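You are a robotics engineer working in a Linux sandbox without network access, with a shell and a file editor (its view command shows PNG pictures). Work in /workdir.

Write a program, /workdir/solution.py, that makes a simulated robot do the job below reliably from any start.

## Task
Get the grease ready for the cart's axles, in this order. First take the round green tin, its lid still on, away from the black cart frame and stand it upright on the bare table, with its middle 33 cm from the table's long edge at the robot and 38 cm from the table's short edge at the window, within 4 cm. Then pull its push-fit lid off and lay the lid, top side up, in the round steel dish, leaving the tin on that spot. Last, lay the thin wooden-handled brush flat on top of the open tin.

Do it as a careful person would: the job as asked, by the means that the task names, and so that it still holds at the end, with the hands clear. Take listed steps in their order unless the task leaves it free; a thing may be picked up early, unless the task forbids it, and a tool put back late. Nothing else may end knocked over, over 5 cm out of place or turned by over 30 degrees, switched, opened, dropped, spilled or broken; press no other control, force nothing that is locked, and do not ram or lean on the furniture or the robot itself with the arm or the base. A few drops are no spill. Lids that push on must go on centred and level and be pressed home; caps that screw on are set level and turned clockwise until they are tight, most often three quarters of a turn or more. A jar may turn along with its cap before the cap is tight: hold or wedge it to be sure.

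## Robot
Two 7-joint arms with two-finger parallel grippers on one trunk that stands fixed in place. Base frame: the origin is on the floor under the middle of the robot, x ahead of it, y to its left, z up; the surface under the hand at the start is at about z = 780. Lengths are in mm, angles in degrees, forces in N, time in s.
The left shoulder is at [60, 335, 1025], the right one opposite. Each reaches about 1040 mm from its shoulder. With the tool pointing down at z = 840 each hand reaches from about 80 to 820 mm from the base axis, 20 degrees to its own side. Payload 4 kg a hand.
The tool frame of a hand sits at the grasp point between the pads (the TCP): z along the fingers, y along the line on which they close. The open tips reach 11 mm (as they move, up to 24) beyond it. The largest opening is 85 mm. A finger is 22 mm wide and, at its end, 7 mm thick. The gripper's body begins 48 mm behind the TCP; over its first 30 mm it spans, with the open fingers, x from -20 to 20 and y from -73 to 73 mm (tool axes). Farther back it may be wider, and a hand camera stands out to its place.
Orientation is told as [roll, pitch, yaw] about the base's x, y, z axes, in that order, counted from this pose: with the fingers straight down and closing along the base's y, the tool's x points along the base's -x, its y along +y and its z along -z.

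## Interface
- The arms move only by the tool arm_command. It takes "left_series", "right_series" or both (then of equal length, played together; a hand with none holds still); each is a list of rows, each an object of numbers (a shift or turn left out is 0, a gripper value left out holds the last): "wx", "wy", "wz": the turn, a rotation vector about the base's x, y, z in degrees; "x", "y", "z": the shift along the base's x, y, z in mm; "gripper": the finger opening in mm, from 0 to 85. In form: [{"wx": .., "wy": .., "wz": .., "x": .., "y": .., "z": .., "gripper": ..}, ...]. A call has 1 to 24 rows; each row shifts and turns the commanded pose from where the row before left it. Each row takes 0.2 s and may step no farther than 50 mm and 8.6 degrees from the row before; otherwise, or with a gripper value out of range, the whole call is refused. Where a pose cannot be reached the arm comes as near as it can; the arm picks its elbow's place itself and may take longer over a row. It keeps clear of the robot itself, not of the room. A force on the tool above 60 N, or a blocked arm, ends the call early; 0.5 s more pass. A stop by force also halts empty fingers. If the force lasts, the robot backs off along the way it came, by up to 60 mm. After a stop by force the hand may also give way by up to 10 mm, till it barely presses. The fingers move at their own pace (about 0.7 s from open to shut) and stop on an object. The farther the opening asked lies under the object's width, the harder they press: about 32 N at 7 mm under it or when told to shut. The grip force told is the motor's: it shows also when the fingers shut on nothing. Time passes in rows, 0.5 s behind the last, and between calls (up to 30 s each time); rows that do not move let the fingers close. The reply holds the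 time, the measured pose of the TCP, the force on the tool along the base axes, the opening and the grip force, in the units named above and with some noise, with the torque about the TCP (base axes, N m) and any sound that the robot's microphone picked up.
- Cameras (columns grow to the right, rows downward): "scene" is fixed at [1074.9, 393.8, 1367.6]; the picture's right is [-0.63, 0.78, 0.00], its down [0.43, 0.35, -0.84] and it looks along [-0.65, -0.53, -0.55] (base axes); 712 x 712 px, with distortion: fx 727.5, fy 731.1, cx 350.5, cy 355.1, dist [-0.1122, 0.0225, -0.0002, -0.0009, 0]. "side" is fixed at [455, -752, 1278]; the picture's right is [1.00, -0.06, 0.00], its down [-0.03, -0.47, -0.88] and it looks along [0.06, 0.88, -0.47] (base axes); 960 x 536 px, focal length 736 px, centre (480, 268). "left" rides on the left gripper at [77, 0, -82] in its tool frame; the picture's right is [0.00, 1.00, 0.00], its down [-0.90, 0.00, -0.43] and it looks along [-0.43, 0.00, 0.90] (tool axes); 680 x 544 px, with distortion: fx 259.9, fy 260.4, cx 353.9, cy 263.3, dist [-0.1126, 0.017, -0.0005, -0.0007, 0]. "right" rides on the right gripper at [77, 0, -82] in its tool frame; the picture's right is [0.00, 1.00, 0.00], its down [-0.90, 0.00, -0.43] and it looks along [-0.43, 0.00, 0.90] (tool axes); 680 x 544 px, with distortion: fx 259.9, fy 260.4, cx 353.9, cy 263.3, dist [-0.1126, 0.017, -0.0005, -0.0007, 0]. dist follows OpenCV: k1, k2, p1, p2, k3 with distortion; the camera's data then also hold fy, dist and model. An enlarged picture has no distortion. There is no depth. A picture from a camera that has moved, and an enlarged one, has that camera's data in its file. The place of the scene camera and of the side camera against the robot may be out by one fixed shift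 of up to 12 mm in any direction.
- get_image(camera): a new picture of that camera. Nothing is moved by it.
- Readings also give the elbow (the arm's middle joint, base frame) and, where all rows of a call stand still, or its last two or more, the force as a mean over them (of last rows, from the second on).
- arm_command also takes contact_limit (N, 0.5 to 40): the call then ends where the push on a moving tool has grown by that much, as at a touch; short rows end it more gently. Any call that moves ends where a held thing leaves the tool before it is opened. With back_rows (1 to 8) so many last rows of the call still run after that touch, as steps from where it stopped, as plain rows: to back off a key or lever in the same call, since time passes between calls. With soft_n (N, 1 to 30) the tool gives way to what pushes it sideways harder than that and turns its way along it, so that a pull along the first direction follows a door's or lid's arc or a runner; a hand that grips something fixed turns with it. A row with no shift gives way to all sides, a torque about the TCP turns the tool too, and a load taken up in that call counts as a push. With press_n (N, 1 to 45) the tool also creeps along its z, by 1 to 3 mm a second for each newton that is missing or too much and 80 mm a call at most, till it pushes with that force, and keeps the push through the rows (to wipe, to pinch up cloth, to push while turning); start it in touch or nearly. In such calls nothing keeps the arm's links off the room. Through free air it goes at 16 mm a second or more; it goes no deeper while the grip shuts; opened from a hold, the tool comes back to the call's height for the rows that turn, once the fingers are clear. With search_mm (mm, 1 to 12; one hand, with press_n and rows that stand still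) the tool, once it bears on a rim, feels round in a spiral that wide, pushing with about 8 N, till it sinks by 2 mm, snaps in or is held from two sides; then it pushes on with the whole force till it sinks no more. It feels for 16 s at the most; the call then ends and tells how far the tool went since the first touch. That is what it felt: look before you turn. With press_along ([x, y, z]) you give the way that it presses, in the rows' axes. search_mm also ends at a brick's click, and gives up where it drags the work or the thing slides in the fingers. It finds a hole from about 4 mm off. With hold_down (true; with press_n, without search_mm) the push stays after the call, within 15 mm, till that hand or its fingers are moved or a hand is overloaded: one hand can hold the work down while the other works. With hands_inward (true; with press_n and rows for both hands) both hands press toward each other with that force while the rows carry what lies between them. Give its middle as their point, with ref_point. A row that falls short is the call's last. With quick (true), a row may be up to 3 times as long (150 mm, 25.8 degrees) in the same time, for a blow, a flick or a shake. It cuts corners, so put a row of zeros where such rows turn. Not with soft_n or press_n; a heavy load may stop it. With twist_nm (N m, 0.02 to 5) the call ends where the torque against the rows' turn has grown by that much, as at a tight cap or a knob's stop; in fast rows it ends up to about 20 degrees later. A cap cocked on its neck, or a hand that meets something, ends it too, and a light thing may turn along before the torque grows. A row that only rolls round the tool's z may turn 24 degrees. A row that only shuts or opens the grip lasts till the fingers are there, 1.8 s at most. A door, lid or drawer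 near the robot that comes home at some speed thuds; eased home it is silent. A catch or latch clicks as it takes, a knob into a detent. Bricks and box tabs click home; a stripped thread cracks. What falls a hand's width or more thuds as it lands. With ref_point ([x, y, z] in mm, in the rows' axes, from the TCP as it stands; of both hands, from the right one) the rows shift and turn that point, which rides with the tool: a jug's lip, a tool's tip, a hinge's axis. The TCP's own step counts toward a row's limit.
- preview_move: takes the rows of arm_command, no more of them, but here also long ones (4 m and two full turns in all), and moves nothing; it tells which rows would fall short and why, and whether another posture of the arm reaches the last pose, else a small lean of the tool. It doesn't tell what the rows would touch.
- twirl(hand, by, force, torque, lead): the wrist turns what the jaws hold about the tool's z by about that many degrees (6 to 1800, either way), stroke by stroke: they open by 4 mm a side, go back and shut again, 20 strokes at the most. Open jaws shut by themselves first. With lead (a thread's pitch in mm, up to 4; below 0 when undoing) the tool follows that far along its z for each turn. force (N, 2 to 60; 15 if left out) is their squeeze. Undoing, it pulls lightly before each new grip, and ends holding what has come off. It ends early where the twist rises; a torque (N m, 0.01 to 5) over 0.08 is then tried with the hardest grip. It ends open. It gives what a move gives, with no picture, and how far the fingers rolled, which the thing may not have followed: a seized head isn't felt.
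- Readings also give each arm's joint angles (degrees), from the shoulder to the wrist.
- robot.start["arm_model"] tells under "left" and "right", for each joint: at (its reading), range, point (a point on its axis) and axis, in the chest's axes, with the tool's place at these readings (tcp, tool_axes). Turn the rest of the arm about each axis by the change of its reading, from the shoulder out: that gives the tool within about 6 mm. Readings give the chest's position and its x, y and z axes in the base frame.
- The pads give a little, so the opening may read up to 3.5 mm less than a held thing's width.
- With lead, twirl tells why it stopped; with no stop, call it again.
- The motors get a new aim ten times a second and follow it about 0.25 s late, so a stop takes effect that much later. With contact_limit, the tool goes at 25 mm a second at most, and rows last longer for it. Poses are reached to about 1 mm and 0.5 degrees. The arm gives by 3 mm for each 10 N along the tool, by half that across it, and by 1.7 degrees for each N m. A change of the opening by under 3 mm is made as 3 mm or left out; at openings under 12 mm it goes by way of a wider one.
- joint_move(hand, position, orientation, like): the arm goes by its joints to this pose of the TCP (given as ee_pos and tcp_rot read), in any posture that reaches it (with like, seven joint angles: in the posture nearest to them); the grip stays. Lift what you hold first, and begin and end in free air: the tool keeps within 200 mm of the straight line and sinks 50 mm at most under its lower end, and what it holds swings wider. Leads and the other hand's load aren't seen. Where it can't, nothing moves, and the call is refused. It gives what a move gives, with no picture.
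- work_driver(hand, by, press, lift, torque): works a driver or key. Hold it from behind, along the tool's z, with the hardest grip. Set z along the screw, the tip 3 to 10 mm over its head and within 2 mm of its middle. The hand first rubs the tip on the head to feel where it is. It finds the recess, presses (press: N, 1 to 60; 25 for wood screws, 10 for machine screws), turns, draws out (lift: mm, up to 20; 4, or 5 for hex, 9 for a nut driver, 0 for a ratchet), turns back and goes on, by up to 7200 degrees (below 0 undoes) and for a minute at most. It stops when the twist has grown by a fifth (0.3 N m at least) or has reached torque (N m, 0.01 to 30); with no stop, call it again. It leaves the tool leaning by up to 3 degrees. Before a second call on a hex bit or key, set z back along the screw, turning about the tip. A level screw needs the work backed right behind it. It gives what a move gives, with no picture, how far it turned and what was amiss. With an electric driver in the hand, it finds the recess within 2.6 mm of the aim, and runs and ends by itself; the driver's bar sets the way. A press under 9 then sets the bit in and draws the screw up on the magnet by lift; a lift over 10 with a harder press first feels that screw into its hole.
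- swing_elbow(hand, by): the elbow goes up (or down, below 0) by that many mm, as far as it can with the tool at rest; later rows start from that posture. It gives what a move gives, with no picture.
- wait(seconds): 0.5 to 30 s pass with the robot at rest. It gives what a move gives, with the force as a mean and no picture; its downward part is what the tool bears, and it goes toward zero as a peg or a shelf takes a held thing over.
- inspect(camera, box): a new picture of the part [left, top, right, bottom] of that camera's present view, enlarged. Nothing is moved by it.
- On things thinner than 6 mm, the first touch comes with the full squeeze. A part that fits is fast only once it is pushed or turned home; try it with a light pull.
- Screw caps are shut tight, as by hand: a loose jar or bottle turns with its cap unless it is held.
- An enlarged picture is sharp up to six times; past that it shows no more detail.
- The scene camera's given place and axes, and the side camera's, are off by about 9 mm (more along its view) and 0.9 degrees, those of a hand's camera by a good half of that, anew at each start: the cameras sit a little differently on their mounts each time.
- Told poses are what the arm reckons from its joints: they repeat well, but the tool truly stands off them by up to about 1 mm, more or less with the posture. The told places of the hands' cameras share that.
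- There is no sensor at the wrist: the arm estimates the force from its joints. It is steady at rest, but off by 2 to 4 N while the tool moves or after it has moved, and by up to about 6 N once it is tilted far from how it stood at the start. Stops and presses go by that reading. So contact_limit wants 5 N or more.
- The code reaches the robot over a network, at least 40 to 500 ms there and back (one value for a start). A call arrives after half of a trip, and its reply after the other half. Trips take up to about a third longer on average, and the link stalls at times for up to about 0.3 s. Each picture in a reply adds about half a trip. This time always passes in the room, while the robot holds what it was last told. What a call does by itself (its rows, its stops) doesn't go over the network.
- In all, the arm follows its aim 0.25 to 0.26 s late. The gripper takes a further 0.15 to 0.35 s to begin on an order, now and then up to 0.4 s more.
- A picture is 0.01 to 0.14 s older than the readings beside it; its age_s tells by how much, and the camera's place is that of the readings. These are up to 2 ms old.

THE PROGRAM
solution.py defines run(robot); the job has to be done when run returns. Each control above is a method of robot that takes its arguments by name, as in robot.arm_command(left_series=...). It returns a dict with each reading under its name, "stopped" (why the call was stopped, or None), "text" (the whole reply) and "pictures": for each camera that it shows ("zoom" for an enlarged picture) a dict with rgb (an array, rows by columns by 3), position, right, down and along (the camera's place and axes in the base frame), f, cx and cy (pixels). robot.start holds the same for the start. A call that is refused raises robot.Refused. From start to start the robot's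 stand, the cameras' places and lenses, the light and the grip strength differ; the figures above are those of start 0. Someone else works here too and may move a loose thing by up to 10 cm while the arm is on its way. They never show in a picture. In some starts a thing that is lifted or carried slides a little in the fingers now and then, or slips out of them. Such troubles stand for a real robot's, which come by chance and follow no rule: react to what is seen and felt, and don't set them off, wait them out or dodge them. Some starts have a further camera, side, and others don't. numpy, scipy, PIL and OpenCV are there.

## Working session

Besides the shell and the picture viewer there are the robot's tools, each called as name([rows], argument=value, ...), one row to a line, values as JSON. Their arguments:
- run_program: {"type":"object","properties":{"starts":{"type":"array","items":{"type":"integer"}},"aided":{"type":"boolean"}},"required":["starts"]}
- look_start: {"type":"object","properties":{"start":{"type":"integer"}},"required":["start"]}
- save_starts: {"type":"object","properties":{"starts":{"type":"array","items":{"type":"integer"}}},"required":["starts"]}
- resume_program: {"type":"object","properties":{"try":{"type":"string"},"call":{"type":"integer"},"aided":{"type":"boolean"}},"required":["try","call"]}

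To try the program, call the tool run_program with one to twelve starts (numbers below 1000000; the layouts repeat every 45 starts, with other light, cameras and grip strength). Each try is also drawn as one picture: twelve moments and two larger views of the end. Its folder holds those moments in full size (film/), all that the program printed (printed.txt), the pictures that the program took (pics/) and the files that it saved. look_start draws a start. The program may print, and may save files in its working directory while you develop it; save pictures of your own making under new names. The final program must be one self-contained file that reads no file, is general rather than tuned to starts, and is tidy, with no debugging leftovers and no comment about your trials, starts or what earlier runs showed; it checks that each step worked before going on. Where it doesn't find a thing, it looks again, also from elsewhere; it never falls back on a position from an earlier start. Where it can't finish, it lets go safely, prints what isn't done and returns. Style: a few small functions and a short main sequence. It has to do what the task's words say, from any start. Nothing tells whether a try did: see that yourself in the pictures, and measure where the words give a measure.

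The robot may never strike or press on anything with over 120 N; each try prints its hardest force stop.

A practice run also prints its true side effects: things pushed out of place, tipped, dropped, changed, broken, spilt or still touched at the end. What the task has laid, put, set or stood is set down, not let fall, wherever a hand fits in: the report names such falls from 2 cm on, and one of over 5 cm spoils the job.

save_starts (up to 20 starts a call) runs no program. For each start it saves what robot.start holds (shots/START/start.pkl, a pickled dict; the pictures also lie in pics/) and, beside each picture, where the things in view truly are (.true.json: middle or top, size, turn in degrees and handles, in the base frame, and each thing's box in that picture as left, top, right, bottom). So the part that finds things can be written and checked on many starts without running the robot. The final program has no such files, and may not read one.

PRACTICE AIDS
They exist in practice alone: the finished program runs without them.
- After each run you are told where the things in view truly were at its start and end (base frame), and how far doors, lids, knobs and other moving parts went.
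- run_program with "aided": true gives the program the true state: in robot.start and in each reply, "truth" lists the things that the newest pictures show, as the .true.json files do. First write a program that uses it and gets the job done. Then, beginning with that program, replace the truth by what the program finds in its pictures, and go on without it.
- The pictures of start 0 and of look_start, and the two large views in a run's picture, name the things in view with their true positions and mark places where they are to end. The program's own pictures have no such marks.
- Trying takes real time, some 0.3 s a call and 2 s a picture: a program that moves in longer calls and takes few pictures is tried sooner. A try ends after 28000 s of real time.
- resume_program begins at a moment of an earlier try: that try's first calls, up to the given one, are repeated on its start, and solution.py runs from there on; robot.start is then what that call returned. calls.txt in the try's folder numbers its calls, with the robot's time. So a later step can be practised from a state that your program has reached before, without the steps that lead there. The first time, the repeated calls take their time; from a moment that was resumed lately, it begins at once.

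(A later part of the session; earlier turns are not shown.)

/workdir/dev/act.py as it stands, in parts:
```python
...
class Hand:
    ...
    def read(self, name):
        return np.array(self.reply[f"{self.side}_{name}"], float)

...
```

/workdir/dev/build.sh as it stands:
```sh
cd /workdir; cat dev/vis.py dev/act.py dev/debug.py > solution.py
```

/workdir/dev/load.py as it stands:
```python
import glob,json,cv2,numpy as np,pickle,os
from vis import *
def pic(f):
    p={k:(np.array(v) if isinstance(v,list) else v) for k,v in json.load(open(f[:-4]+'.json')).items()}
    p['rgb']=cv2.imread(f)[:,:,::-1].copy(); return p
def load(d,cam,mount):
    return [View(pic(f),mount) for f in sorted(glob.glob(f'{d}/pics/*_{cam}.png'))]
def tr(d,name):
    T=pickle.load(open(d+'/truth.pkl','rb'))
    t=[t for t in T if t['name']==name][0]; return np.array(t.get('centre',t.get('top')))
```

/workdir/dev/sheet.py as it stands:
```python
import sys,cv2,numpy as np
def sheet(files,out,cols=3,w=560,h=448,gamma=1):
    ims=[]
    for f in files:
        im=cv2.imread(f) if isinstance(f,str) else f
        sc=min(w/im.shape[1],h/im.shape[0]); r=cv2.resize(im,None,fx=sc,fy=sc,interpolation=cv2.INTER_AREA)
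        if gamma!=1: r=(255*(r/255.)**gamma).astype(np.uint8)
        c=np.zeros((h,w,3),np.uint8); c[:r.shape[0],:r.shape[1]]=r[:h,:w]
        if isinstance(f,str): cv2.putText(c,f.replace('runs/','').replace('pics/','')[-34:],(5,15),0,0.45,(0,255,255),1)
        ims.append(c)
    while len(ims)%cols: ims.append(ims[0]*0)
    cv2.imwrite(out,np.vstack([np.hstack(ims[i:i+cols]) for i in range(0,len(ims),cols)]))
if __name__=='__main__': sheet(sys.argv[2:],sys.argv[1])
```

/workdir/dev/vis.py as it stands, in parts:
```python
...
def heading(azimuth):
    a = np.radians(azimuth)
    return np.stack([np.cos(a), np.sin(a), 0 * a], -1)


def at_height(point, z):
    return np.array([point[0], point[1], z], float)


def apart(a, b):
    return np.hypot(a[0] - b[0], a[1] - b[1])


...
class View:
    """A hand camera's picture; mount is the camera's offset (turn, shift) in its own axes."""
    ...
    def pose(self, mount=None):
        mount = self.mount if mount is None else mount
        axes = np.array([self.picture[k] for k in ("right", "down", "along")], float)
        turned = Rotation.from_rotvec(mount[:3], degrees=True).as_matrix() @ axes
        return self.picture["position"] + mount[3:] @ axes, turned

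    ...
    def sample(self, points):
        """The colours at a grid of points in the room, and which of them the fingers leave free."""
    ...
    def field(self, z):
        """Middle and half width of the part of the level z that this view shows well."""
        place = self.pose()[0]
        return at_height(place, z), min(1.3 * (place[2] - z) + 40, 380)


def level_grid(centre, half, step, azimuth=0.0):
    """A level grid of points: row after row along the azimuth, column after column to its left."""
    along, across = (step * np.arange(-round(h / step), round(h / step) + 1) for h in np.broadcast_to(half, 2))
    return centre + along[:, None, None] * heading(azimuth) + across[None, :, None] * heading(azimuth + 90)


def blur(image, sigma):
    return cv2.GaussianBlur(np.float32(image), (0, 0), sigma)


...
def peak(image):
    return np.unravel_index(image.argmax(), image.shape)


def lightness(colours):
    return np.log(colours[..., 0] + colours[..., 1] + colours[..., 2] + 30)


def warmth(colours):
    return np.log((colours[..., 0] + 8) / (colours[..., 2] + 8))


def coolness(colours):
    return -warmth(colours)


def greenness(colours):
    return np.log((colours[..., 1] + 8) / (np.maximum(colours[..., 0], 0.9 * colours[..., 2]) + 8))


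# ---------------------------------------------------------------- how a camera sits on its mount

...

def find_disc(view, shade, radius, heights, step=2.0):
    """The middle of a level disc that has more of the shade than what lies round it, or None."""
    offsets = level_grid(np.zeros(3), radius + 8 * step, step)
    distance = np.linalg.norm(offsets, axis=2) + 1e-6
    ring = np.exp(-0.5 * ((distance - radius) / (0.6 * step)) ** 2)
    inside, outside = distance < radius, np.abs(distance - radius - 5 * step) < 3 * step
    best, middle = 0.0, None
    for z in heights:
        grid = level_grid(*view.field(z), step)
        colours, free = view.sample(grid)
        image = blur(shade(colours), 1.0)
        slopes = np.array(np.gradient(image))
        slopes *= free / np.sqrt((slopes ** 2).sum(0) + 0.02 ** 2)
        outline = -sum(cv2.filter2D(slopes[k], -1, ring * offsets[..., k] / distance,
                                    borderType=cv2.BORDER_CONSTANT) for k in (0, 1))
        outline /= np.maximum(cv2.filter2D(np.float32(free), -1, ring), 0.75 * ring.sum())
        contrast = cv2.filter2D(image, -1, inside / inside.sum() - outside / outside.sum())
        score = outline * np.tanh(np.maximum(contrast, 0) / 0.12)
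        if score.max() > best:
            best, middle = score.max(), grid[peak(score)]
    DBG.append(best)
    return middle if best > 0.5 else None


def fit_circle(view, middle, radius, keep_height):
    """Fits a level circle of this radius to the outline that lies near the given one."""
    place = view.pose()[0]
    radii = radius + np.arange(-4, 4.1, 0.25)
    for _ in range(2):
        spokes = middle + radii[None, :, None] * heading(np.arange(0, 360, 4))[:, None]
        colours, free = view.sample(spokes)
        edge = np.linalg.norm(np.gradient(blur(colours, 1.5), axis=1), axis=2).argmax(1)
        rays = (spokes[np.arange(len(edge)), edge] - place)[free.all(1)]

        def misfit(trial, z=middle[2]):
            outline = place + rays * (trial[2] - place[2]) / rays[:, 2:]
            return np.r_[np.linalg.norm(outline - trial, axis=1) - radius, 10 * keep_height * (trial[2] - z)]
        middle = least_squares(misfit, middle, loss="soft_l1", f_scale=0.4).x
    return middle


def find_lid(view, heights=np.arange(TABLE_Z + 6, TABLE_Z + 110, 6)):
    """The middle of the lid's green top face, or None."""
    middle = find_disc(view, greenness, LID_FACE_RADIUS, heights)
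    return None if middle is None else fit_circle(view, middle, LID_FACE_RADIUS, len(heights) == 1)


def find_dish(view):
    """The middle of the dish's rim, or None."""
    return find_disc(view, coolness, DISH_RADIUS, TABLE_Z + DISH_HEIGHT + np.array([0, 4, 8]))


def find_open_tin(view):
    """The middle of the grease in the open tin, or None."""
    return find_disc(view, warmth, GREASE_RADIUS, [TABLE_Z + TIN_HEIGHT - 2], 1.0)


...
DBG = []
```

```bash
cd /workdir; cat > dev/lg.sh <<'E'
# usage: lg.sh dir from to
sed -E 's/stopped in row ([0-9]+) \([a-z]+ hand\): the force on the tool changed.*/TOUCH\1/; s/ +/ /g; s/\[ /[/g; s/\.0([],])/\1/g' runs/$1/log.txt | awk -v a=$2 -v b=$3 '{ if ($1 ~ /^[0-9]+$/) n=$1; if (n>=a && n<=b) print }' | cut -c1-${4:-170}
E
for s in 3 9; do echo "== $s"; sh dev/lg.sh 010_start$s 0 200 | grep -E "find_|heard|stopped" | cut -c1-110; done; echo; sh dev/lg.sh 010_start3 66 90
```

```text
== 3
 find_spot [710. 190. 780.] ['0.95', '0.90'] 0.7s
 find_spot [710. 190. 780.] ['0.95', '0.90'] 0.7s
 find_lid [572.5 -240.3 864.2] ['0.95'] 0.7s
 find_lid [573.3 -240. 863. ] ['0.97'] 0.5s
 find_lid [710.3 189.8 816.9] ['0.99'] 0.3s
 find_lid [710.4 189.9 817. ] ['0.99'] 0.0s
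43 t72 L 1 [714.9 192.1 845.4] [1.2 -14.6 -110.3] F [0.8 1.3 3.2] w 74.0 32.9 heard: pop
43 t72 R 1 [705.1 176.9 796.6] [0.7 66.2 -109.2] F [-4.7 -6.1 20.3] w 69.6 32.5 heard: pop
 find_dish [490.4 -83.5 830. ] ['0.60'] 0.1s
 find_dish None ['0.49'] 0.0s
 find_dish [491.1 -83.5 830. ] ['0.78'] 0.1s
 find_dish [490.4 -79.3 830. ] ['0.51'] 0.0s
 find_lid [493.2 -76.5 812.1] ['0.96'] 0.3s
 find_dish [490.6 -79. 830. ] ['0.92'] 0.0s
 find_brush None ['0.23'] 0.8s
 find_brush [819.7 -141.7 791. 271.5] ['0.78'] 0.6s
 find_open_tin [708.7 192.6 814. ] ['0.93'] 0.1s
 find_brush [709.8 197. 823. 109. ] ['0.99'] 0.6s
== 9
 find_spot [660. 190. 780.] ['0.95', '0.90'] 0.7s
 find_spot [660. 190. 780.] ['0.95', '0.90'] 0.7s
 find_lid [523.1 -238.9 863. ] ['0.93'] 0.7s
 find_lid [523. -240.1 863. ] ['0.95'] 0.5s
 find_lid [660.3 190.7 816.7] ['0.98'] 0.2s
 find_lid [660.1 190.4 817. ] ['0.99'] 0.0s
42 t70 L 1 [661.9 194.9 832.3] [0. -14.9 -109.9] F [-0.6 0.1 0.1] w 75.2 39.2 heard: pop
42 t70 R 1 [655.2 176.8 797.5] [0.5 66.4 -109.2] F [-5. -3.2 18.2] w 69.3 39.5 heard: pop
 find_dish None ['0.48'] 0.1s
 find_dish [439.9 -82.5 830. ] ['0.72'] 0.1s
 find_dish None ['0.37'] 0.0s
 find_dish [440.2 -84.8 826. ] ['0.69'] 0.1s
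 find_dish None ['0.34'] 0.0s
 find_dish None ['0.48'] 0.1s
 find_dish [840.9 304.6 822. ] ['0.55'] 0.1s
 find_dish None ['0.36'] 0.1s
 find_dish None ['0.36'] 0.1s
 find_dish None ['0.43'] 0.1s
 find_dish [440.2 -77.4 830. ] ['0.88'] 0.1s
 find_dish [440.4 -80.8 830. ] ['0.58'] 0.0s
 find_lid [443.1 -76.5 812.3] ['0.95'] 0.3s
 find_dish [440.4 -81.1 830. ] ['0.88'] 0.0s
 find_brush None ['0.36'] 0.9s
 find_brush [769.3 -66.5 791. 92.5] ['0.87'] 0.5s
 find_open_tin [660.5 195.5 814. ] ['0.90'] 0.1s
 find_brush [661.3 194.7 823. 110. ] ['1.00'] 0.5s

66 t112 L 4 [815.7 -60.8 824.2] [0.1 45. 110.3] F [0.2 0.2 0.2] w 40.3 0.1
67 t116 L 18 feel [816.6 -60.5 811.8] [0. 45. 110.3] F [0.1 0.4 2.1] w 40.3 0.0 TOUCH15
68 t117 L 2 [816.3 -60.4 812.6] [0. 45. 110.3] F [1. -0.3 0.8] w 40.3 0.0
69 t118 L 3 [816.6 -60.1 814. ] [-0.1 45.1 110.3] F [0.2 0.2 2.6] w 14.1 33.4
70 t120 L 4 [816.4 -60.6 863.2] [0.1 45. 110.3] F [0.9 0.6 -0.4] w 14.1 33.1
71 t124 L 17 [674.1 288.5 866.5] [0. 45. 110.3] F [-0.3 0. 0.3] w 14.1 32.6
72 t125 L 2 [674.2 288. 866.5] [0. 45. 110.3] F [-0.3 -0.1 0.3] w 14.1 33.0
73 get_image left tin [710, 190, 798] y89 t0 brush [677, 279, 844] y111 t1 tin lid [491, -77, 807] y86 t0
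 find_open_tin [708.7 192.6 814. ] ['0.93'] 0.1s
74 t127 L 10 [705.5 200.9 847.1] [0.1 45. 110.3] F [0.4 0.9 0.3] w 14.1 32.7
75 t130 L 10 feel [706.2 201.2 841.9] [0. 45. 110.3] F [-0.4 0.9 1.9] w 14.1 33.0 TOUCH10
76 t132 L 3 [706.2 201.2 841.9] [0. 45. 110.3] F [-0.2 0.7 1.4] w 30.0 0.1
77 t133 L 4 [705.8 201. 881.3] [0. 45. 110.3] F [-0.6 0.4 -0.1] w 30.0 0.0
78 t135 L 3 [705.5 201. 881.5] [0. 45. 110.] F [0.6 0.4 -0.1] w 85.1 0.0
79 t136 L 3 [682.9 260.6 905.1] [0. 45. 110.] F [0.3 -0.7 0.1] w 85.1 0.1
80 get_image left tin [710, 190, 798] y89 t0 brush [709, 192, 819] y111 t0 tin lid [491, -77, 807] y86 t0
 find_brush [709.8 197. 823. 109. ] ['0.99'] 0.6s
81 t138 L 1 [683.1 260.1 905. ] [0. 45. 110.] F [0.2 -0.7 0.1] w 85.1 0.1
82 t139 L 3 [683.1 260.2 905. ] [0. 45. 110.] F [0.3 -0.7 0.1] w 85.1 0.0
83 t140 L 1 [683.1 260.8 909.8] [0. 45. 110.] F [-0.1 0.1 -0.3] w 85.1 0.1
84 t141 L 3 [683.4 260.9 909.9] [0. 45. 110.] F [0. 0.3 -0.5] w 85.1 0.0
85 t142 R 1 [560. -330.1 999.9] [-0.5 25. -110.4] F [-0.7 -3.1 0.6] w 85.1 0.1
86 t143 R 3 [560. -330.1 999.9] [-0.5 25. -110.4] F [-0.7 -3.1 0.6] w 85.1 0.0
87 t144 R 1 [560. -330.1 999.9] [-0.5 25. -110.4] F [-0.7 -3.1 0.7] w 85.1 0.0
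88 t145 R 3 [560. -330.1 999.9] [-0.5 25. -110.4] F [-0.7 -3.1 0.6] w 85.1 0.0
89 t150 L 24 [600. 359.6 1019.3] [0.2 -15.1 -110.2] F [1. 0.7 0.3] w 85.1 0.1
```

```bash
cd /workdir; for s in 5 6; do echo "== $s"; sh dev/lg.sh 010_start$s 36 85 | sed -E 's/brush \[[^]]*\] y[0-9]+ t[0-9]+//' | cut -c1-130; done
```

```text
== 5
36 t67 L 6 feel [660.1 145.5 821.7] [0.2 -14.8 -110. ] F [-0.2 1.5 1. ] w 85.2 0.1
37 t69 L 3 [661. 145.8 823.4] [0.3 -14.8 -110. ] F [0.6 0.3 2.4] w 74.8 32.0
38 t70 L 1 [660.9 145.8 823.4] [0.3 -14.8 -110. ] F [0.4 0.2 -0.8] w 74.8 31.9
38 t70 R 1 [653.5 126.7 797.2] [-0.2 65.2 -110.5] F [-2.1 -0.7 4. ] w 70.0 32.1
39 t70 L 1 [661. 146.1 823.5] [0.3 -14.7 -109.9] F [1.3 0.2 -5.8] w 74.8 31.2
39 t70 R 1 [653.6 127.4 797.3] [0. 65.4 -110.4] F [-2.6 -0.9 8.1] w 70.0 31.9
40 t71 L 1 [661.2 146.4 823.9] [0.1 -14.6 -109.7] F [3.9 0.4 -9.5] w 74.8 31.6
40 t71 R 1 [654.2 127.8 797.1] [0.3 65.6 -110.1] F [-3.1 -0.4 11.3] w 70.0 31.8
41 t72 L 1 [660.9 146.3 824.2] [0. -14.6 -109.6] F [5.4 0.9 -11.5] w 74.5 31.5
41 t72 R 1 [654.1 128. 797. ] [0.9 65.8 -109.4] F [-4.7 -0.5 13.5] w 70.0 31.8
42 t74 L 1 [660.3 146.1 831.7] [0.2 -14.8 -110. ] F [-0.2 -0.2 1.6] w 74.5 32.1 heard: pop
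42 t74 R 1 [653.9 128.3 796.9] [0.3 66. -109.8] F [-1.3 -1.2 18.6] w 70.0 31.7 heard: pop
43 t75 R 2 [654.7 126.7 797.2] [-0.2 65. -110.5] F [0.9 0.6 1.1] w 70.0 31.9
44 t78 L 7 [687.8 221.3 858.3] [0.2 -14.8 -110. ] F [-1.3 -0.8 -0.2] w 74.5 32.4
45 t79 R 3 [654.5 126.6 797.3] [-0.3 65. -110.6] F [0.8 0. 0.5] w 85.2 0.2
46 t81 R 5 [635.1 75. 800.5] [-0.3 65. -110.6] F [3. 1.4 -1.5] w 85.2 0.1
47 t85 R 19 [559.7 -329.3 1000.3] [0.1 25.2 -110.2] F [1.6 -0.8 -1.6] w 85.2 0.1
 find_dish [438.2 -130.3 830. ] ['0.69'] 0.1s
48 t90 L 18 [418.9 -182.3 885.6] [0.1 -15. -110.1] F [-1.6 -0.1 0.7] w 74.5 31.1
49 get_image left tin [660, 141, 798] y89 t0  tin lid [418, -186, 875] y88 t2
 find_dish None ['0.34'] 0.0s
50 t92 L 6 [402.2 -229.4 980.3] [0.1 -14.9 -110.1] F [-0.9 0.4 -0.7] w 74.5 31.4
51 get_image left tin [660, 141, 798] y89 t0  tin lid [401, -233, 969] y88 t2
 find_dish [440.9 -133.8 830. ] ['0.72'] 0.1s
52 t94 L 6 [422.2 -185.5 885. ] [0.1 -14.9 -110.1] F [-1.2 -0.1 0.4] w 74.5 32.0
53 get_image left tin [660, 141, 798] y89 t0  tin lid [421, -189, 874] y88 t2
 find_dish None ['0.32'] 0.0s
54 t100 L 24 [461.1 255.7 1045.7] [0.1 4.6 79.6] F [0.3 -1.6 0.8] w 74.5 32.2
55 t102 L 8 [471. 370.9 1081.5] [0.1 10.2 35.1] F [-0.9 -0.3 -0.2] w 74.5 32.0
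56 get_image left tin [660, 141, 798] y89 t0  tin lid [470, 370, 1070] y-126 t23
 find_dish None ['0.35'] 0.1s
57 t105 L 10 [540.2 440.2 1060. ] [-0.2 10.1 80. ] F [-1.8 -0.1 0.6] w 74.5 31.4
58 get_image left tin [660, 141, 798] y89 t0  tin lid [540, 439, 1049] y-81 t23
 find_dish None ['0.42'] 0.1s
59 t109 L 14 [680. 119.4 999.8] [0.3 25.1 119.9] F [-3. 1.6 0. ] w 74.5 31.3
60 get_image left tin [660, 141, 798] y89 t0  tin lid [682, 116, 989] y-38 t38
 find_dish [437.1 -128.9 830. ] ['0.87'] 0.1s
61 t114 L 22 [417.9 -180.4 886. ] [0. -14.8 -109.9] F [-1.6 -1.5 0.1] w 74.5 31.9
62 get_image left tin [660, 141, 798] y89 t0  tin lid [417, -184, 875] y88 t2
 find_dish None ['0.33'] 0.0s
63 t119 L 18 [599.1 280.2 1019.8] [-0.2 15. -165.2] F [-0.2 -0.7 -1.3] w 74.5 32.3
64 get_image left tin [660, 141, 798] y89 t0  tin lid [602, 281, 1008] y35 t28
 find_dish None ['0.48'] 0.1s
65 t123 L 16 [499.5 0.5 1019.9] [0.1 25.3 105. ] F [-1.6 0.7 -1.3] w 74.0 31.8
66 get_image left tin [660, 141, 798] y89 t0  tin lid [501, -4, 1009] y-53 t39
 find_dish [438.5 -129. 830. ] ['0.90'] 0.1s
67 t128 L 24 [419.4 -179.6 885.9] [0.2 -15. -110.2] F [-1.1 -0.2 -0.2] w 74.0 31.8
68 get_image left tin [660, 141, 798] y89 t0  tin lid [418, -183, 875] y88 t2
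 find_dish None ['0.32'] 0.0s
69 t134 L 21 [720.2 331.3 1000.3] [0. 25.1 150.1] F [-1.4 0.7 -0.8] w 74.0 31.3
70 get_image left tin [660, 141, 798] y89 t0  tin lid [724, 329, 990] y-8 t38
 find_dish None ['0.40'] 0.1s
71 t137 L 13 [450.7 480.5 1040.7] [-0.1 0.1 -140.1] F [0.5 -0.7 0.5] w 74.0 31.2
72 get_image left tin [660, 141, 798] y89 t0  tin lid [450, 480, 1029] y58 t14
 find_dish None ['0.34'] 0.1s
73 t138 L 1 [450.9 480.4 1040.6] [-0.1 0.1 -140.1] F [0.5 -0.8 0.5] w 74.0 31.7
74 t144 L 24 feel [450.4 480.3 992.3] [-0.1 0.1 -140.1] F [-1. 0.2 2.3] w 74.0 31.6
75 t149 L 24 feel [450.8 480. 944.5] [-0.1 0.1 -140.1] F [0.1 -1. 1.2] w 74.0 31.4
76 t154 L 24 feel [450.1 479.4 895.9] [-0.1 0.1 -140.1] F [0. 0.3 1.1] w 74.0 32.0
77 t160 L 24 feel [450.1 480.5 848.5] [-0.1 0.1 -140.1] F [-1.3 -0.5 1.1] w 74.0 31.8
78 t164 L 24 feel [449.9 480.7 819.7] [-0.1 0.1 -140.1] F [-0.8 0.8 2.9] w 74.0 31.3 TOUCH17
79 t166 L 3 [450. 480.6 819.7] [-0.1 0.1 -140.1] F [-0.4 0.5 2.2] w 85.2 0.1 heard: thud
80 t168 L 7 [450.9 480.2 909.9] [-0.1 0.1 -140.1] F [-0.7 -0.6 -1. ] w 85.2 0.1
81 t169 L 3 [450.7 480.2 909.6] [-0.1 0.1 -140.1] F [-0.5 -0.6 -0.9] w 85.2 0.0
82 t171 L 6 [411.8 448.3 979.8] [-0.1 0.1 -140.1] F [0.6 -0.2 -1.5] w 85.2 0.0
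83 get_image left tin [660, 141, 798] y89 t0 
 find_lid [663.1 132.9 775. ] ['0.65'] 0.6s
84 t176 L 18 [644.4 80.4 830.3] [0.2 -14.9 -109.9] F [-0.1 0.4 1. ] w 85.2 0.0
85 get_image left tin [744, 192, 798] y90 t0 
 find_lid None ['0.28'] 0.1s
== 6
36 t72 L 6 feel [614.7 194.2 822.6] [0. -15.2 -109.8] F [-1.4 -0.9 -0.2] w 85.1 0.1
37 t74 L 3 [615. 194.4 823.1] [0.2 -15.2 -109.8] F [-0.4 -1.1 0.9] w 74.4 30.9
38 t75 L 1 [614.3 195.1 823.3] [0.2 -15.1 -109.7] F [0.5 -1.4 -2.5] w 74.4 30.8
38 t75 R 1 [607.4 175.6 797.7] [0.3 65. -109.5] F [0. 1.1 3.2] w 69.6 30.6
39 t76 L 1 [614.3 195.3 823.4] [0.1 -15.1 -109.7] F [0.7 -0.7 -7.7] w 74.4 31.4
39 t76 R 1 [607.4 176. 797.7] [0.2 65.3 -109.5] F [-0.9 0.5 7.8] w 69.6 30.9
40 t77 L 1 [614.2 195.5 823.8] [0. -14.9 -109.5] F [2.7 0.4 -11.9] w 74.0 30.4
40 t77 R 1 [607.4 176.8 797.8] [0.8 65.6 -109. ] F [-2.1 0. 10.8] w 69.6 30.5
41 t78 L 1 [614.3 195.6 829.4] [0. -15.2 -109.8] F [-0.5 -0.9 0.1] w 74.0 31.0 heard: pop
41 t78 R 1 [607.6 176.3 796.9] [0.8 65.8 -108.9] F [-1.1 2.2 13.5] w 69.6 31.1 heard: pop
42 t80 L 1 [614.2 194.4 832. ] [0. -15.1 -109.8] F [-0.4 -0.4 0.2] w 74.0 30.8
42 t80 R 1 [607.7 176.3 796.9] [0.8 65.8 -108.8] F [-0.7 2.3 13.5] w 69.6 31.0
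43 t81 R 2 [608.2 174.8 797.2] [0.3 64.9 -109.6] F [1.7 3.3 -0.2] w 69.6 31.3
44 t83 L 7 [641.8 269.8 857.6] [0. -15.2 -109.8] F [-1.8 0. -0.8] w 74.0 31.2
45 t85 R 3 [607.9 174.8 797.3] [0.2 64.9 -109.6] F [1.6 3.1 -0.1] w 85.1 0.0
46 t87 R 5 [589.2 123.3 800.5] [0.2 64.9 -109.6] F [-0.2 2. -1.6] w 85.1 0.0
47 t92 R 20 [559.4 -330.2 999.8] [-0.3 25.2 -110.2] F [-1.1 1.2 -1.3] w 85.1 0.1
 find_dish [389.5 -82. 830. ] ['0.71'] 0.1s
48 t96 L 18 [370.6 -133.1 885.8] [0. -15.2 -109.8] F [0.4 -0.1 0.2] w 74.0 31.0
49 get_image left tin [614, 191, 798] y88 t0  tin lid [370, -136, 875] y87 t0
 find_dish None ['0.46'] 0.0s
50 t98 L 6 [353.3 -180.4 979.6] [0. -15.2 -109.8] F [0.1 -0.5 0.5] w 74.0 30.6
51 get_image left tin [614, 191, 798] y88 t0  tin lid [352, -183, 969] y87 t0
 find_dish [390.3 -83. 830. ] ['0.82'] 0.1s
52 t101 L 6 [371.6 -135.1 885.4] [0. -15.2 -109.8] F [0.3 -1.3 -0.8] w 74.0 30.8
53 get_image left tin [614, 191, 798] y88 t0  tin lid [371, -138, 875] y87 t0
 find_dish None ['0.45'] 0.0s
54 t107 L 24 [449.6 265.3 1046.3] [0. 4.7 79.7] F [-1.3 -0.8 0.3] w 74.0 30.9
55 t109 L 8 [470.4 369.5 1081.3] [0.1 10. 35.3] F [-0.6 -0.6 -0.8] w 74.0 30.9
56 get_image left tin [614, 191, 798] y88 t0  tin lid [468, 368, 1071] y-126 t25
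 find_dish None ['0.34'] 0.1s
57 t113 L 10 [539.8 439.9 1060.2] [0. 9.8 80.1] F [-1.9 -0.7 -0.4] w 74.0 30.5
58 get_image left tin [614, 191, 798] y88 t0  tin lid [539, 438, 1049] y-82 t25
 find_dish None ['0.45'] 0.1s
59 t117 L 14 [680.3 119.1 999.4] [0.1 24.9 120.1] F [-1.8 -1.5 -0.5] w 74.0 30.4
60 get_image left tin [614, 191, 798] y88 t0  tin lid [682, 115, 990] y-39 t40
 find_dish [391.9 -81.4 826. ] ['0.64'] 0.1s
61 t122 L 22 [372.2 -133. 881.9] [0. -15. -109.8] F [-0.9 -1.4 0.2] w 74.0 30.9
62 get_image left tin [614, 191, 798] y88 t0  tin lid [371, -136, 871] y87 t0
 find_dish None ['0.39'] 0.0s
63 t127 L 17 [598.9 279.7 1020.5] [-0.1 15. -164.7] F [0.3 -0.2 -0.3] w 74.0 30.8
64 get_image left tin [614, 191, 798] y88 t0  tin lid [602, 280, 1010] y34 t30
 find_dish None ['0.39'] 0.1s
65 t131 L 16 [498.5 0.2 1020.9] [0.1 25.1 105.2] F [-0.2 -0.8 0.5] w 74.0 30.9
66 get_image left tin [614, 191, 798] y88 t0  tin lid [500, -5, 1011] y-54 t40
 find_dish [389.5 -82.6 826. ] ['0.77'] 0.1s
67 t137 L 24 [370.3 -134.2 880.8] [0. -15.1 -110. ] F [-0.8 -1.2 0.6] w 74.0 30.8
68 get_image left tin [614, 191, 798] y88 t0  tin lid [369, -137, 870] y87 t0
 find_dish None ['0.39'] 0.0s
69 t143 L 20 [720.7 330.1 1000. ] [-0.1 25.1 150.2] F [-2. -1.7 -0.7] w 74.0 30.4
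70 get_image left tin [614, 191, 798] y88 t0  tin lid [725, 328, 990] y-9 t40
 find_dish None ['0.31'] 0.1s
71 t147 L 13 [450.9 479.9 1040.2] [0.1 -0.2 -139.7] F [-0.2 -1.6 -0.9] w 74.0 31.1
72 get_image left tin [614, 191, 798] y88 t0  tin lid [451, 480, 1029] y57 t15
 find_dish None ['0.47'] 0.1s
73 t148 L 1 [451.1 479.7 1040.2] [0.1 -0.2 -139.7] F [-0.1 -1.6 -0.8] w 74.0 30.2
74 t154 L 24 feel [450.1 479.4 991.5] [0.1 -0.2 -139.7] F [-1.6 0. -0.5] w 73.6 30.5
75 t159 L 24 feel [450.9 480.1 943.7] [0.1 -0.2 -139.7] F [-0.3 -1.1 0.2] w 73.6 30.8
76 t165 L 24 feel [450.7 479.7 895.7] [0.1 -0.2 -139.7] F [-1.6 -0.3 1.1] w 73.6 30.6
77 t170 L 24 feel [450.7 479.8 847.7] [0.1 -0.2 -139.7] F [-0.5 -0.7 0.2] w 73.6 31.0
78 t174 L 24 feel [450.5 479.9 819.7] [0.3 0. -139.8] F [-1.5 -1.1 6.2] w 73.6 30.9 TOUCH17
79 t176 L 3 [450.5 480. 819.6] [0.3 0. -139.9] F [-0.1 -1.4 1.1] w 84.7 0.0
80 t178 L 7 [450.7 479.8 909.7] [-0.2 0. -139.9] F [-1.5 -1.6 -0.6] w 84.7 0.1
81 t180 L 3 [450.7 479.9 909.7] [-0.2 -0.1 -139.9] F [-1.3 -1.6 -0.5] w 84.7 0.1
82 t182 L 6 [412.4 447.2 979.1] [-0.2 -0.1 -139.9] F [-1.3 -1.1 -0.3] w 84.7 0.1
83 get_image left tin [614, 191, 798] y88 t0  tin lid [449, 475, 798] y54 t21
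 find_lid [451.2 475.2 798.2] ['0.95'] 0.6s
84 t185 L 9 [432.1 422.8 853.3] [-0.4 -15.2 -110. ] F [-0.8 0.6 0. ] w 84.7 0.1
85 get_image left tin [614, 191, 798] y88 t0  tin lid [449, 475, 798] y54 t21
 find_lid [452.3 474.4 797.9] ['0.87'] 0.1s
```

```bash
cd /workdir; cat > dev/nth.py <<'E'
# picture file of the n-th logged call
import re,glob
def pics(d):
    ns=[int(l.split()[0]) for l in open(d+'/log.txt') if 'get_image' in l]
    fs=[f for f in sorted(glob.glob(d+'/pics/*.png')) if not f.split('/')[-1].startswith('000')]
    return dict(zip(ns,fs))
E
python3 - <<'E'
import sys; sys.path.insert(0,'dev')
from nth import pics; from sheet import sheet
a=pics('runs/010_start5'); b=pics('runs/010_start6'); c=pics('runs/010_start3')
sheet([a[49],a[51],a[83],b[49],c[73],c[80]],'t1.png',3,480,384,0.8)
E
```

```text
(no output)
```

View /workdir/t1.png

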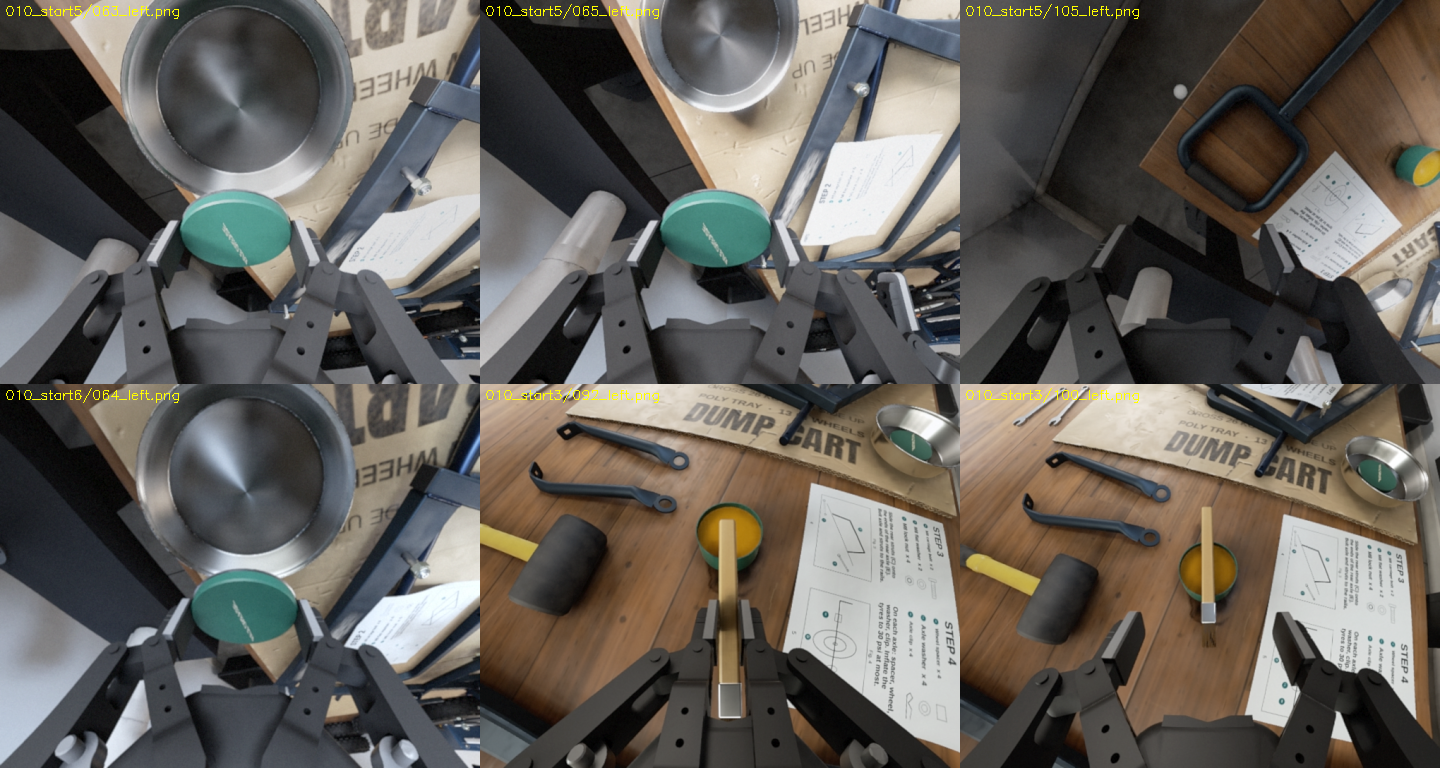

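```bash
cd /workdir; cat >> dev/load.py <<'E'
import re
def logged(d):
    """Views of a run with a log: (call, view, truth dict)"""
    L=open(d+'/log.txt').read().split('\n')
    fs=[f for f in sorted(glob.glob(d+'/pics/*.png')) if not f.split('/')[-1].startswith('000')]
    mounts={'left':np.zeros(6),'right':np.zeros(6)}; hold={'L':False,'R':False}; out=[]; T={}; cam='left'
    for l in L:
        w=l.split()
        if len(w)>2 and w[1]=='get_image':
            cam=w[2]; T={}
            for n,c,y in re.findall(r'(tin lid|tin|brush|dish) \[([^]]*)\] y(-?\d+)',l): T[n]=np.r_[eval(c),float(y)]
            f=fs[len(out)]; v=View(pic(f),mounts[cam],hold[cam[0].upper()]); v.file=f; v.cam=cam
            out.append((int(w[0]),v,T))
        elif len(w)>2 and w[2] in 'LR' and ' w ' in l:
            hold[w[2]]=3<float(l.split(' w ')[1].split()[0])<80
        elif w and w[0]=='calibrate':
            mounts[cam][:]=eval(re.search(r'array\((\[.*?\])\)',l).group(1))
    return out
E
python3 - <<'E'
s=open('dev/vis.py').read()
a=s.index('def find_disc'); b=s.index('def fit_circle')
s=s[:a]+'''def find_disc(view, filling, radius, heights, step=2.0):
    """The middle of a level round outline of this radius, filled with a fitting colour, or None."""
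    offsets = level_grid(np.zeros(3), radius + 3 * step, step)[..., :2] @ (1, 1j)
    ring = np.exp(-0.5 * ((np.abs(offsets) - radius) / (0.6 * step)) ** 2)
    spokes, inside = ring * np.exp(2j * np.angle(offsets)), np.abs(offsets) < radius - 4

    def total(image, kernel):
        return cv2.filter2D(np.float32(image), -1, np.float32(kernel), borderType=cv2.BORDER_CONSTANT)
    best, middle = 0.0, None
    for z in heights:
        grid = level_grid(*view.field(z), step)
        colours, free = view.sample(grid)
        shades = blur(np.dstack([warmth(colours), greenness(colours), 0.4 * lightness(colours)]), 0.8)
        slopes = np.gradient(shades, axis=0) + 1j * np.gradient(shades, axis=1)
        grain = free * (slopes ** 2).sum(2) / ((np.abs(slopes) ** 2).sum(2) + 0.02 ** 2)
        outline = total(grain.real, spokes.real) + total(grain.imag, spokes.imag)
        outline /= np.maximum(total(free, ring), 0.8 * ring.sum())
        filled = total(filling(colours) * free, inside) / np.maximum(total(free, inside), 0.7 * inside.sum())
        score = outline * np.clip(2 * filled - 1, 0, 1)
        if score.max() > best:
            best, middle = score.max(), grid[peak(score)]
    DBG.append(best)
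    return middle if best > 0.5 else None


'''+s[b:]
s=s.replace('''def coolness(colours):
    return -warmth(colours)


''','')
s=s.replace('''# ---------------------------------------------------------------- how a camera''','''def is_green(colours):
    return np.interp(greenness(colours), (0.03, 0.12), (0, 1))


def is_grey(colours):
    return np.interp(warmth(colours), (0.3, 0.6), (1, 0))


def is_amber(colours):
    return np.interp(warmth(colours), (0.3, 0.6), (0, 1))


# ---------------------------------------------------------------- how a camera''')
s=s.replace("find_disc(view, greenness,","find_disc(view, is_green,").replace("find_disc(view, coolness,","find_disc(view, is_grey,").replace("find_disc(view, warmth,","find_disc(view, is_amber,")
open('dev/vis.py','w').write(s)
E
cat > dev/t_all.py <<'E'
from load import *
import sys,vis
from multiprocessing import Pool
cv2.setNumThreads(1)
np.set_printoptions(precision=1,suppress=True,linewidth=220,floatmode='fixed')
what=sys.argv[1]
M=pickle.load(open('dev/mounts.pkl','rb'))
def items(d):
    if os.path.exists(d+'/log.txt'):
        R=logged(d); t0=[T['tin'] for _,_,T in R if 'tin' in T]
        if not t0: return
        for n,v,T in R:
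            T.setdefault('dish',t0[0]+(-83,159,0,0)); yield v,T
    else:
        for cam in ('left','right'):
            for f,v in zip(sorted(glob.glob(f'{d}/pics/*_{cam}.png')),load(d,cam,M[d,cam])):
                v.file=f; yield v,{'tin':tr(d,'grease tin'),'tin lid':tr(d,'grease tin lid'),'dish':tr(d,'steel parts dish')}
def job(d):
    out=[]
    for v,T in items(d):
        DBG.clear()
        if what=='dish': p=find_dish(v); t=at_height(T['dish'],830)
        if what=='lid':
            p=find_lid(v); t=T['tin lid'][:3]+(0,0,4.5) if 'tin lid' in T else None
            if v.holding: continue
        if what=='open':
            p=find_open_tin(v); t=None
            if 'tin' in T and ('tin lid' not in T or apart(T['tin'],T['tin lid'])>50): t=T['tin'][:3]+(0,0,16)
        vis_=0; dist=0
        if t is not None:
            r={'dish':74,'lid':37,'open':33}[what]
            vis_=v.sample(t+r*heading(np.arange(0,360,10.))[None])[1].mean(); c=v.pose()[0]; dist=apart(c,t)/(c[2]-t[2])
        ok=p is not None and t is not None and apart(p,t)<30
        out.append((v.file,float(DBG[-1]),ok,p is not None,vis_,dist,(p-t) if ok else p))
    return out
dirs=[d for g in sys.argv[2:] for d in sorted(glob.glob('runs/'+g))]
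R=sum(Pool(2).map(job,dirs),[])
good=[r for r in R if r[4]>0.85 and r[5]<0.8]
print(what,'well visible',len(good),'found',sum(r[2] for r in good),'scores',np.percentile([r[1] for r in good],[0,5,25,50])*100)
for r in good:
    if not r[2] or r[1]<0.6: print('  weak',r[0][5:],'%.2f vis %.2f slant %.2f'%(r[1],r[4],r[5]),r[6])
E=np.array([r[6] for r in good if r[2] and r[5]<0.5]); print(' err mean',E.mean(0),'max',np.abs(E).max(0))
fp=[r for r in R if r[3] and not r[2]]; print(' false',len(fp),'of',len(R),'; best score where unseen',np.sort([r[1] for r in R if r[4]<0.3 or r[5]>2])[-5:]*100)
for r in fp[:12]: print('  false',r[0][5:],'%.2f vis %.2f slant %.2f'%(r[1],r[4],r[5]),r[6])
E
export OMP_NUM_THREADS=1 OPENBLAS_NUM_THREADS=1; time (timeout 170 python3 dev/t_all.py dish '008*' '009*' '010*'; timeout 100 python3 dev/t_all.py open '009*' '010*'; timeout 290 python3 dev/t_all.py lid '008*' '009*' '010*')
```

```text
dish well visible 73 found 73 scores [78.8 83.0 86.0 88.3]
 err mean [-0.3 -0.7 -0.4] max [2.5 3.6 4.0]
 false 6 of 300 ; best score where unseen [44.0 44.2 44.7 45.3 45.9]
  false 008_start2/pics/013_left.png 0.56 vis 0.69 slant 1.10 [449.3 468.1 822.0]
  false 008_start3/pics/013_left.png 0.54 vis 0.64 slant 1.26 [286.4 237.6 822.0]
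  false 008_start8/pics/013_left.png 0.57 vis 0.61 slant 1.26 [287.3 240.4 822.0]
  false 009_start3/pics/002_left.png 0.52 vis 0.86 slant 1.23 [285.2 230.4 822.0]
  false 009_start3/pics/070_left.png 0.53 vis 0.83 slant 1.22 [287.4 229.2 822.0]
  false 010_start3/pics/002_left.png 0.52 vis 0.89 slant 1.23 [287.2 230.4 822.0]
open well visible 27 found 25 scores [22.8 35.7 92.9 97.6]
  weak 010_start5/pics/136_left.png 0.25 vis 1.00 slant 0.45 None
  weak 010_start5/pics/160_left.png 0.23 vis 1.00 slant 0.43 None
  weak 010_start9/pics/109_left.png 0.60 vis 1.00 slant 0.70 [-0.5  2.4  0.0]
 err mean [-0.4  1.2  0.0] max [0.9 2.4 0.0]
 false 0 of 144 ; best score where unseen [42.3 42.8 43.2 45.1 47.9]
lid well visible 81 found 78 scores [ 0.0 76.8 89.2 93.7]
  weak 008_start1/pics/010_right.png 0.52 vis 1.00 slant 0.07 [ 0.7 -0.7 -1.6]
  weak 008_start2/pics/009_right.png 0.58 vis 1.00 slant 0.08 [ 530.4 -138.6 1072.8]
  weak 010_start5/pics/014_right.png 0.95 vis 1.00 slant 0.33 [ 477.5 -252.1 1155.1]
  weak 010_start6/pics/022_right.png 0.00 vis 1.00 slant 0.25 None
 err mean [ 0.5  0.0 -0.8] max [3.9 4.2 7.3]
 false 11 of 260 ; best score where unseen [40.1 47.3 47.8 51.7 52.9]
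  false 008_start0/pics/023_left.png 0.53 vis 0.22 slant 1.96 [ 491.6 -310.0  802.2]
  false 008_start15/pics/000_left.png 0.67 vis 1.00 slant 1.53 [ 507.8 -256.1  883.7]
  false 008_start15/pics/018_left.png 0.64 vis 1.00 slant 1.40 [ 521.4 -258.9  881.4]
  false 008_start16/pics/000_left.png 0.82 vis 1.00 slant 1.40 [ 462.7 -207.3  883.8]
  false 008_start16/pics/022_left.png 0.52 vis 0.25 slant 1.94 [ 444.7 -259.0  803.3]
  false 008_start2/pics/009_right.png 0.58 vis 1.00 slant 0.08 [ 530.4 -138.6 1072.8]
  false 008_start3/pics/020_left.png 0.69 vis 1.00 slant 1.54 [ 585.8 -208.5  882.6]
  false 008_start4/pics/000_left.png 0.65 vis 1.00 slant 1.48 [ 511.3 -208.7  882.1]
  false 008_start8/pics/020_left.png 0.63 vis 1.00 slant 1.56 [ 585.4 -208.6  882.8]
  false 010_start5/pics/014_right.png 0.95 vis 1.00 slant 0.33 [ 477.5 -252.1 1155.1]
  false 010_start9/pics/007_left.png 0.74 vis 1.00 slant 1.60 [ 540.6 -207.9  880.9]
real	2m50.260s
user	4m59.532s
sys	0m6.013s
```

```bash
cd /workdir; python3 dev/sheet.py t1.png runs/008_start1/pics/010_right.png runs/008_start2/pics/009_right.png runs/010_start6/pics/022_right.png runs/010_start5/pics/136_left.png runs/010_start5/pics/160_left.png runs/010_start9/pics/109_left.png; sh dev/lg.sh 010_start6 17 30 150; sh dev/lg.sh 010_start5 84 135 | grep -E "get_image|find|stopped|heard" | cut -c1-120 | head -30
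```

```text
17 get_image right tin [472, -240, 844] y90 t0 brush [720, -70, 792] y90 t0 tin lid [472, -240, 859] y90 t0
 calibrate (True, array([0.2, -0.6, 0.1, 6.7, -0.4, -7. ])) [] 1.0s
18 t37 R 6 [559.7 -329.7 999.4] [-0.1 25. -110.1] F [-1.1 1. -0.7] w 85.1 0.1
 find_lid [472.6 -239.2 861.5] ['0.80'] 0.7s
19 t40 R 8 [471.9 -239.2 901.5] [0.1 35. -109.6] F [-0.2 0.7 -0.9] w 85.1 0.1
20 get_image right tin [472, -240, 844] y90 t0 brush [720, -70, 792] y90 t0 tin lid [472, -240, 859] y90 t0
 find_lid [472.7 -239.8 862.8] ['0.85'] 0.5s
21 t42 R 2 [473.2 -239.8 883.4] [0.2 35.1 -109.6] F [-0.4 2. 1.1] w 85.1 0.1
22 t44 R 6 feel [473. -240. 857.4] [0.2 35. -109.6] F [0.7 1.4 -1.5] w 85.1 0.1
23 t46 R 3 [472.9 -240.1 857.9] [0.2 35. -109.6] F [0.3 0.9 0.3] w 74.4 30.7
24 t51 R 22 [611.7 190.6 832. ] [0. 34.9 -110.1] F [0. 2.8 -1.9] w 74.4 30.1
25 t55 R 17 feel [612.5 190.3 811.8] [0.1 35. -110. ] F [0. 0.6 1.3] w 74.4 31.1 TOUCH14
26 t56 R 3 [612.5 190.3 811.8] [0.1 35. -110. ] F [0.1 0.8 1.3] w 85.1 0.1
27 t58 R 3 [611.6 189.7 856.5] [0.1 35. -110. ] F [-0.6 0.6 0.7] w 85.1 0.0
28 get_image right tin [613, 191, 798] y89 t0 brush [720, -70, 792] y90 t0 tin lid [613, 191, 813] y89 t0
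 find_lid [613.1 190.1 816.8] ['0.97'] 0.3s
29 t60 R 2 [611.7 189.6 856.4] [0.1 35. -110. ] F [-0.6 0.7 0.9] w 85.1 0.1
30 get_image right tin [613, 191, 798] y89 t0 brush [720, -70, 792] y90 t0 tin lid [613, 191, 813] y89 t0
 find_lid [613.1 190.1 817. ] ['0.97'] 0.0s
85 get_image left tin [744, 192, 798] y90 t0 brush [770, -119, 792] y90 t0
 find_lid None ['0.28'] 0.1s
88 get_image left tin [744, 192, 798] y90 t0 brush [770, -119, 792] y90 t0
 find_lid None ['0.45'] 0.6s
90 get_image left tin [744, 192, 798] y90 t0 brush [770, -119, 792] y90 t0
 find_lid [788.6 267.2 847.8] ['0.59'] 0.6s
93 get_image left tin [744, 192, 798] y90 t0 brush [770, -119, 792] y90 t0
 find_lid [824. 189.6 782. ] ['0.56'] 0.4s
95 get_image left tin [744, 192, 798] y90 t0 brush [770, -119, 792] y90 t0
 find_lid [824.8 190.9 782.5] ['0.55'] 0.4s
96 get_image left tin [744, 192, 798] y90 t0 brush [770, -119, 792] y90 t0
 find_lid [824.9 189.3 780.1] ['0.55'] 0.4s
 find_dish None ['0.37'] 0.1s
110 get_image left tin [744, 192, 798] y90 t0 brush [770, -119, 792] y90 t0
 find_lid [738.5 187.8 797.8] ['0.78'] 0.4s
112 get_image left tin [744, 192, 798] y90 t0 brush [770, -119, 792] y90 t0
 find_lid None ['0.42'] 0.1s
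115 get_image left tin [744, 192, 798] y90 t0 brush [770, -119, 792] y90 t0
 find_lid [738.2 196.2 791. ] ['0.67'] 0.7s
118 get_image left tin [744, 192, 798] y90 t0 brush [770, -119, 792] y90 t0
 find_lid None ['0.44'] 0.1s
121 get_image left tin [744, 192, 798] y90 t0 brush [770, -119, 792] y90 t0
 find_lid [738.1 199.1 794.4] ['0.62'] 0.7s
124 get_image left tin [744, 192, 798] y90 t0 brush [770, -119, 792] y90 t0
 find_lid None ['0.45'] 0.1s
126 get_image left tin [744, 192, 798] y90 t0 brush [770, -119, 792] y90 t0
 find_lid None ['0.45'] 0.6s
128 get_image left tin [744, 192, 798] y90 t0 brush [770, -119, 792] y90 t0
 find_lid [815.8 255. 817.1] ['0.58'] 0.7s
130 get_image left tin [744, 192, 798] y90 t0 brush [770, -119, 792] y90 t0
```

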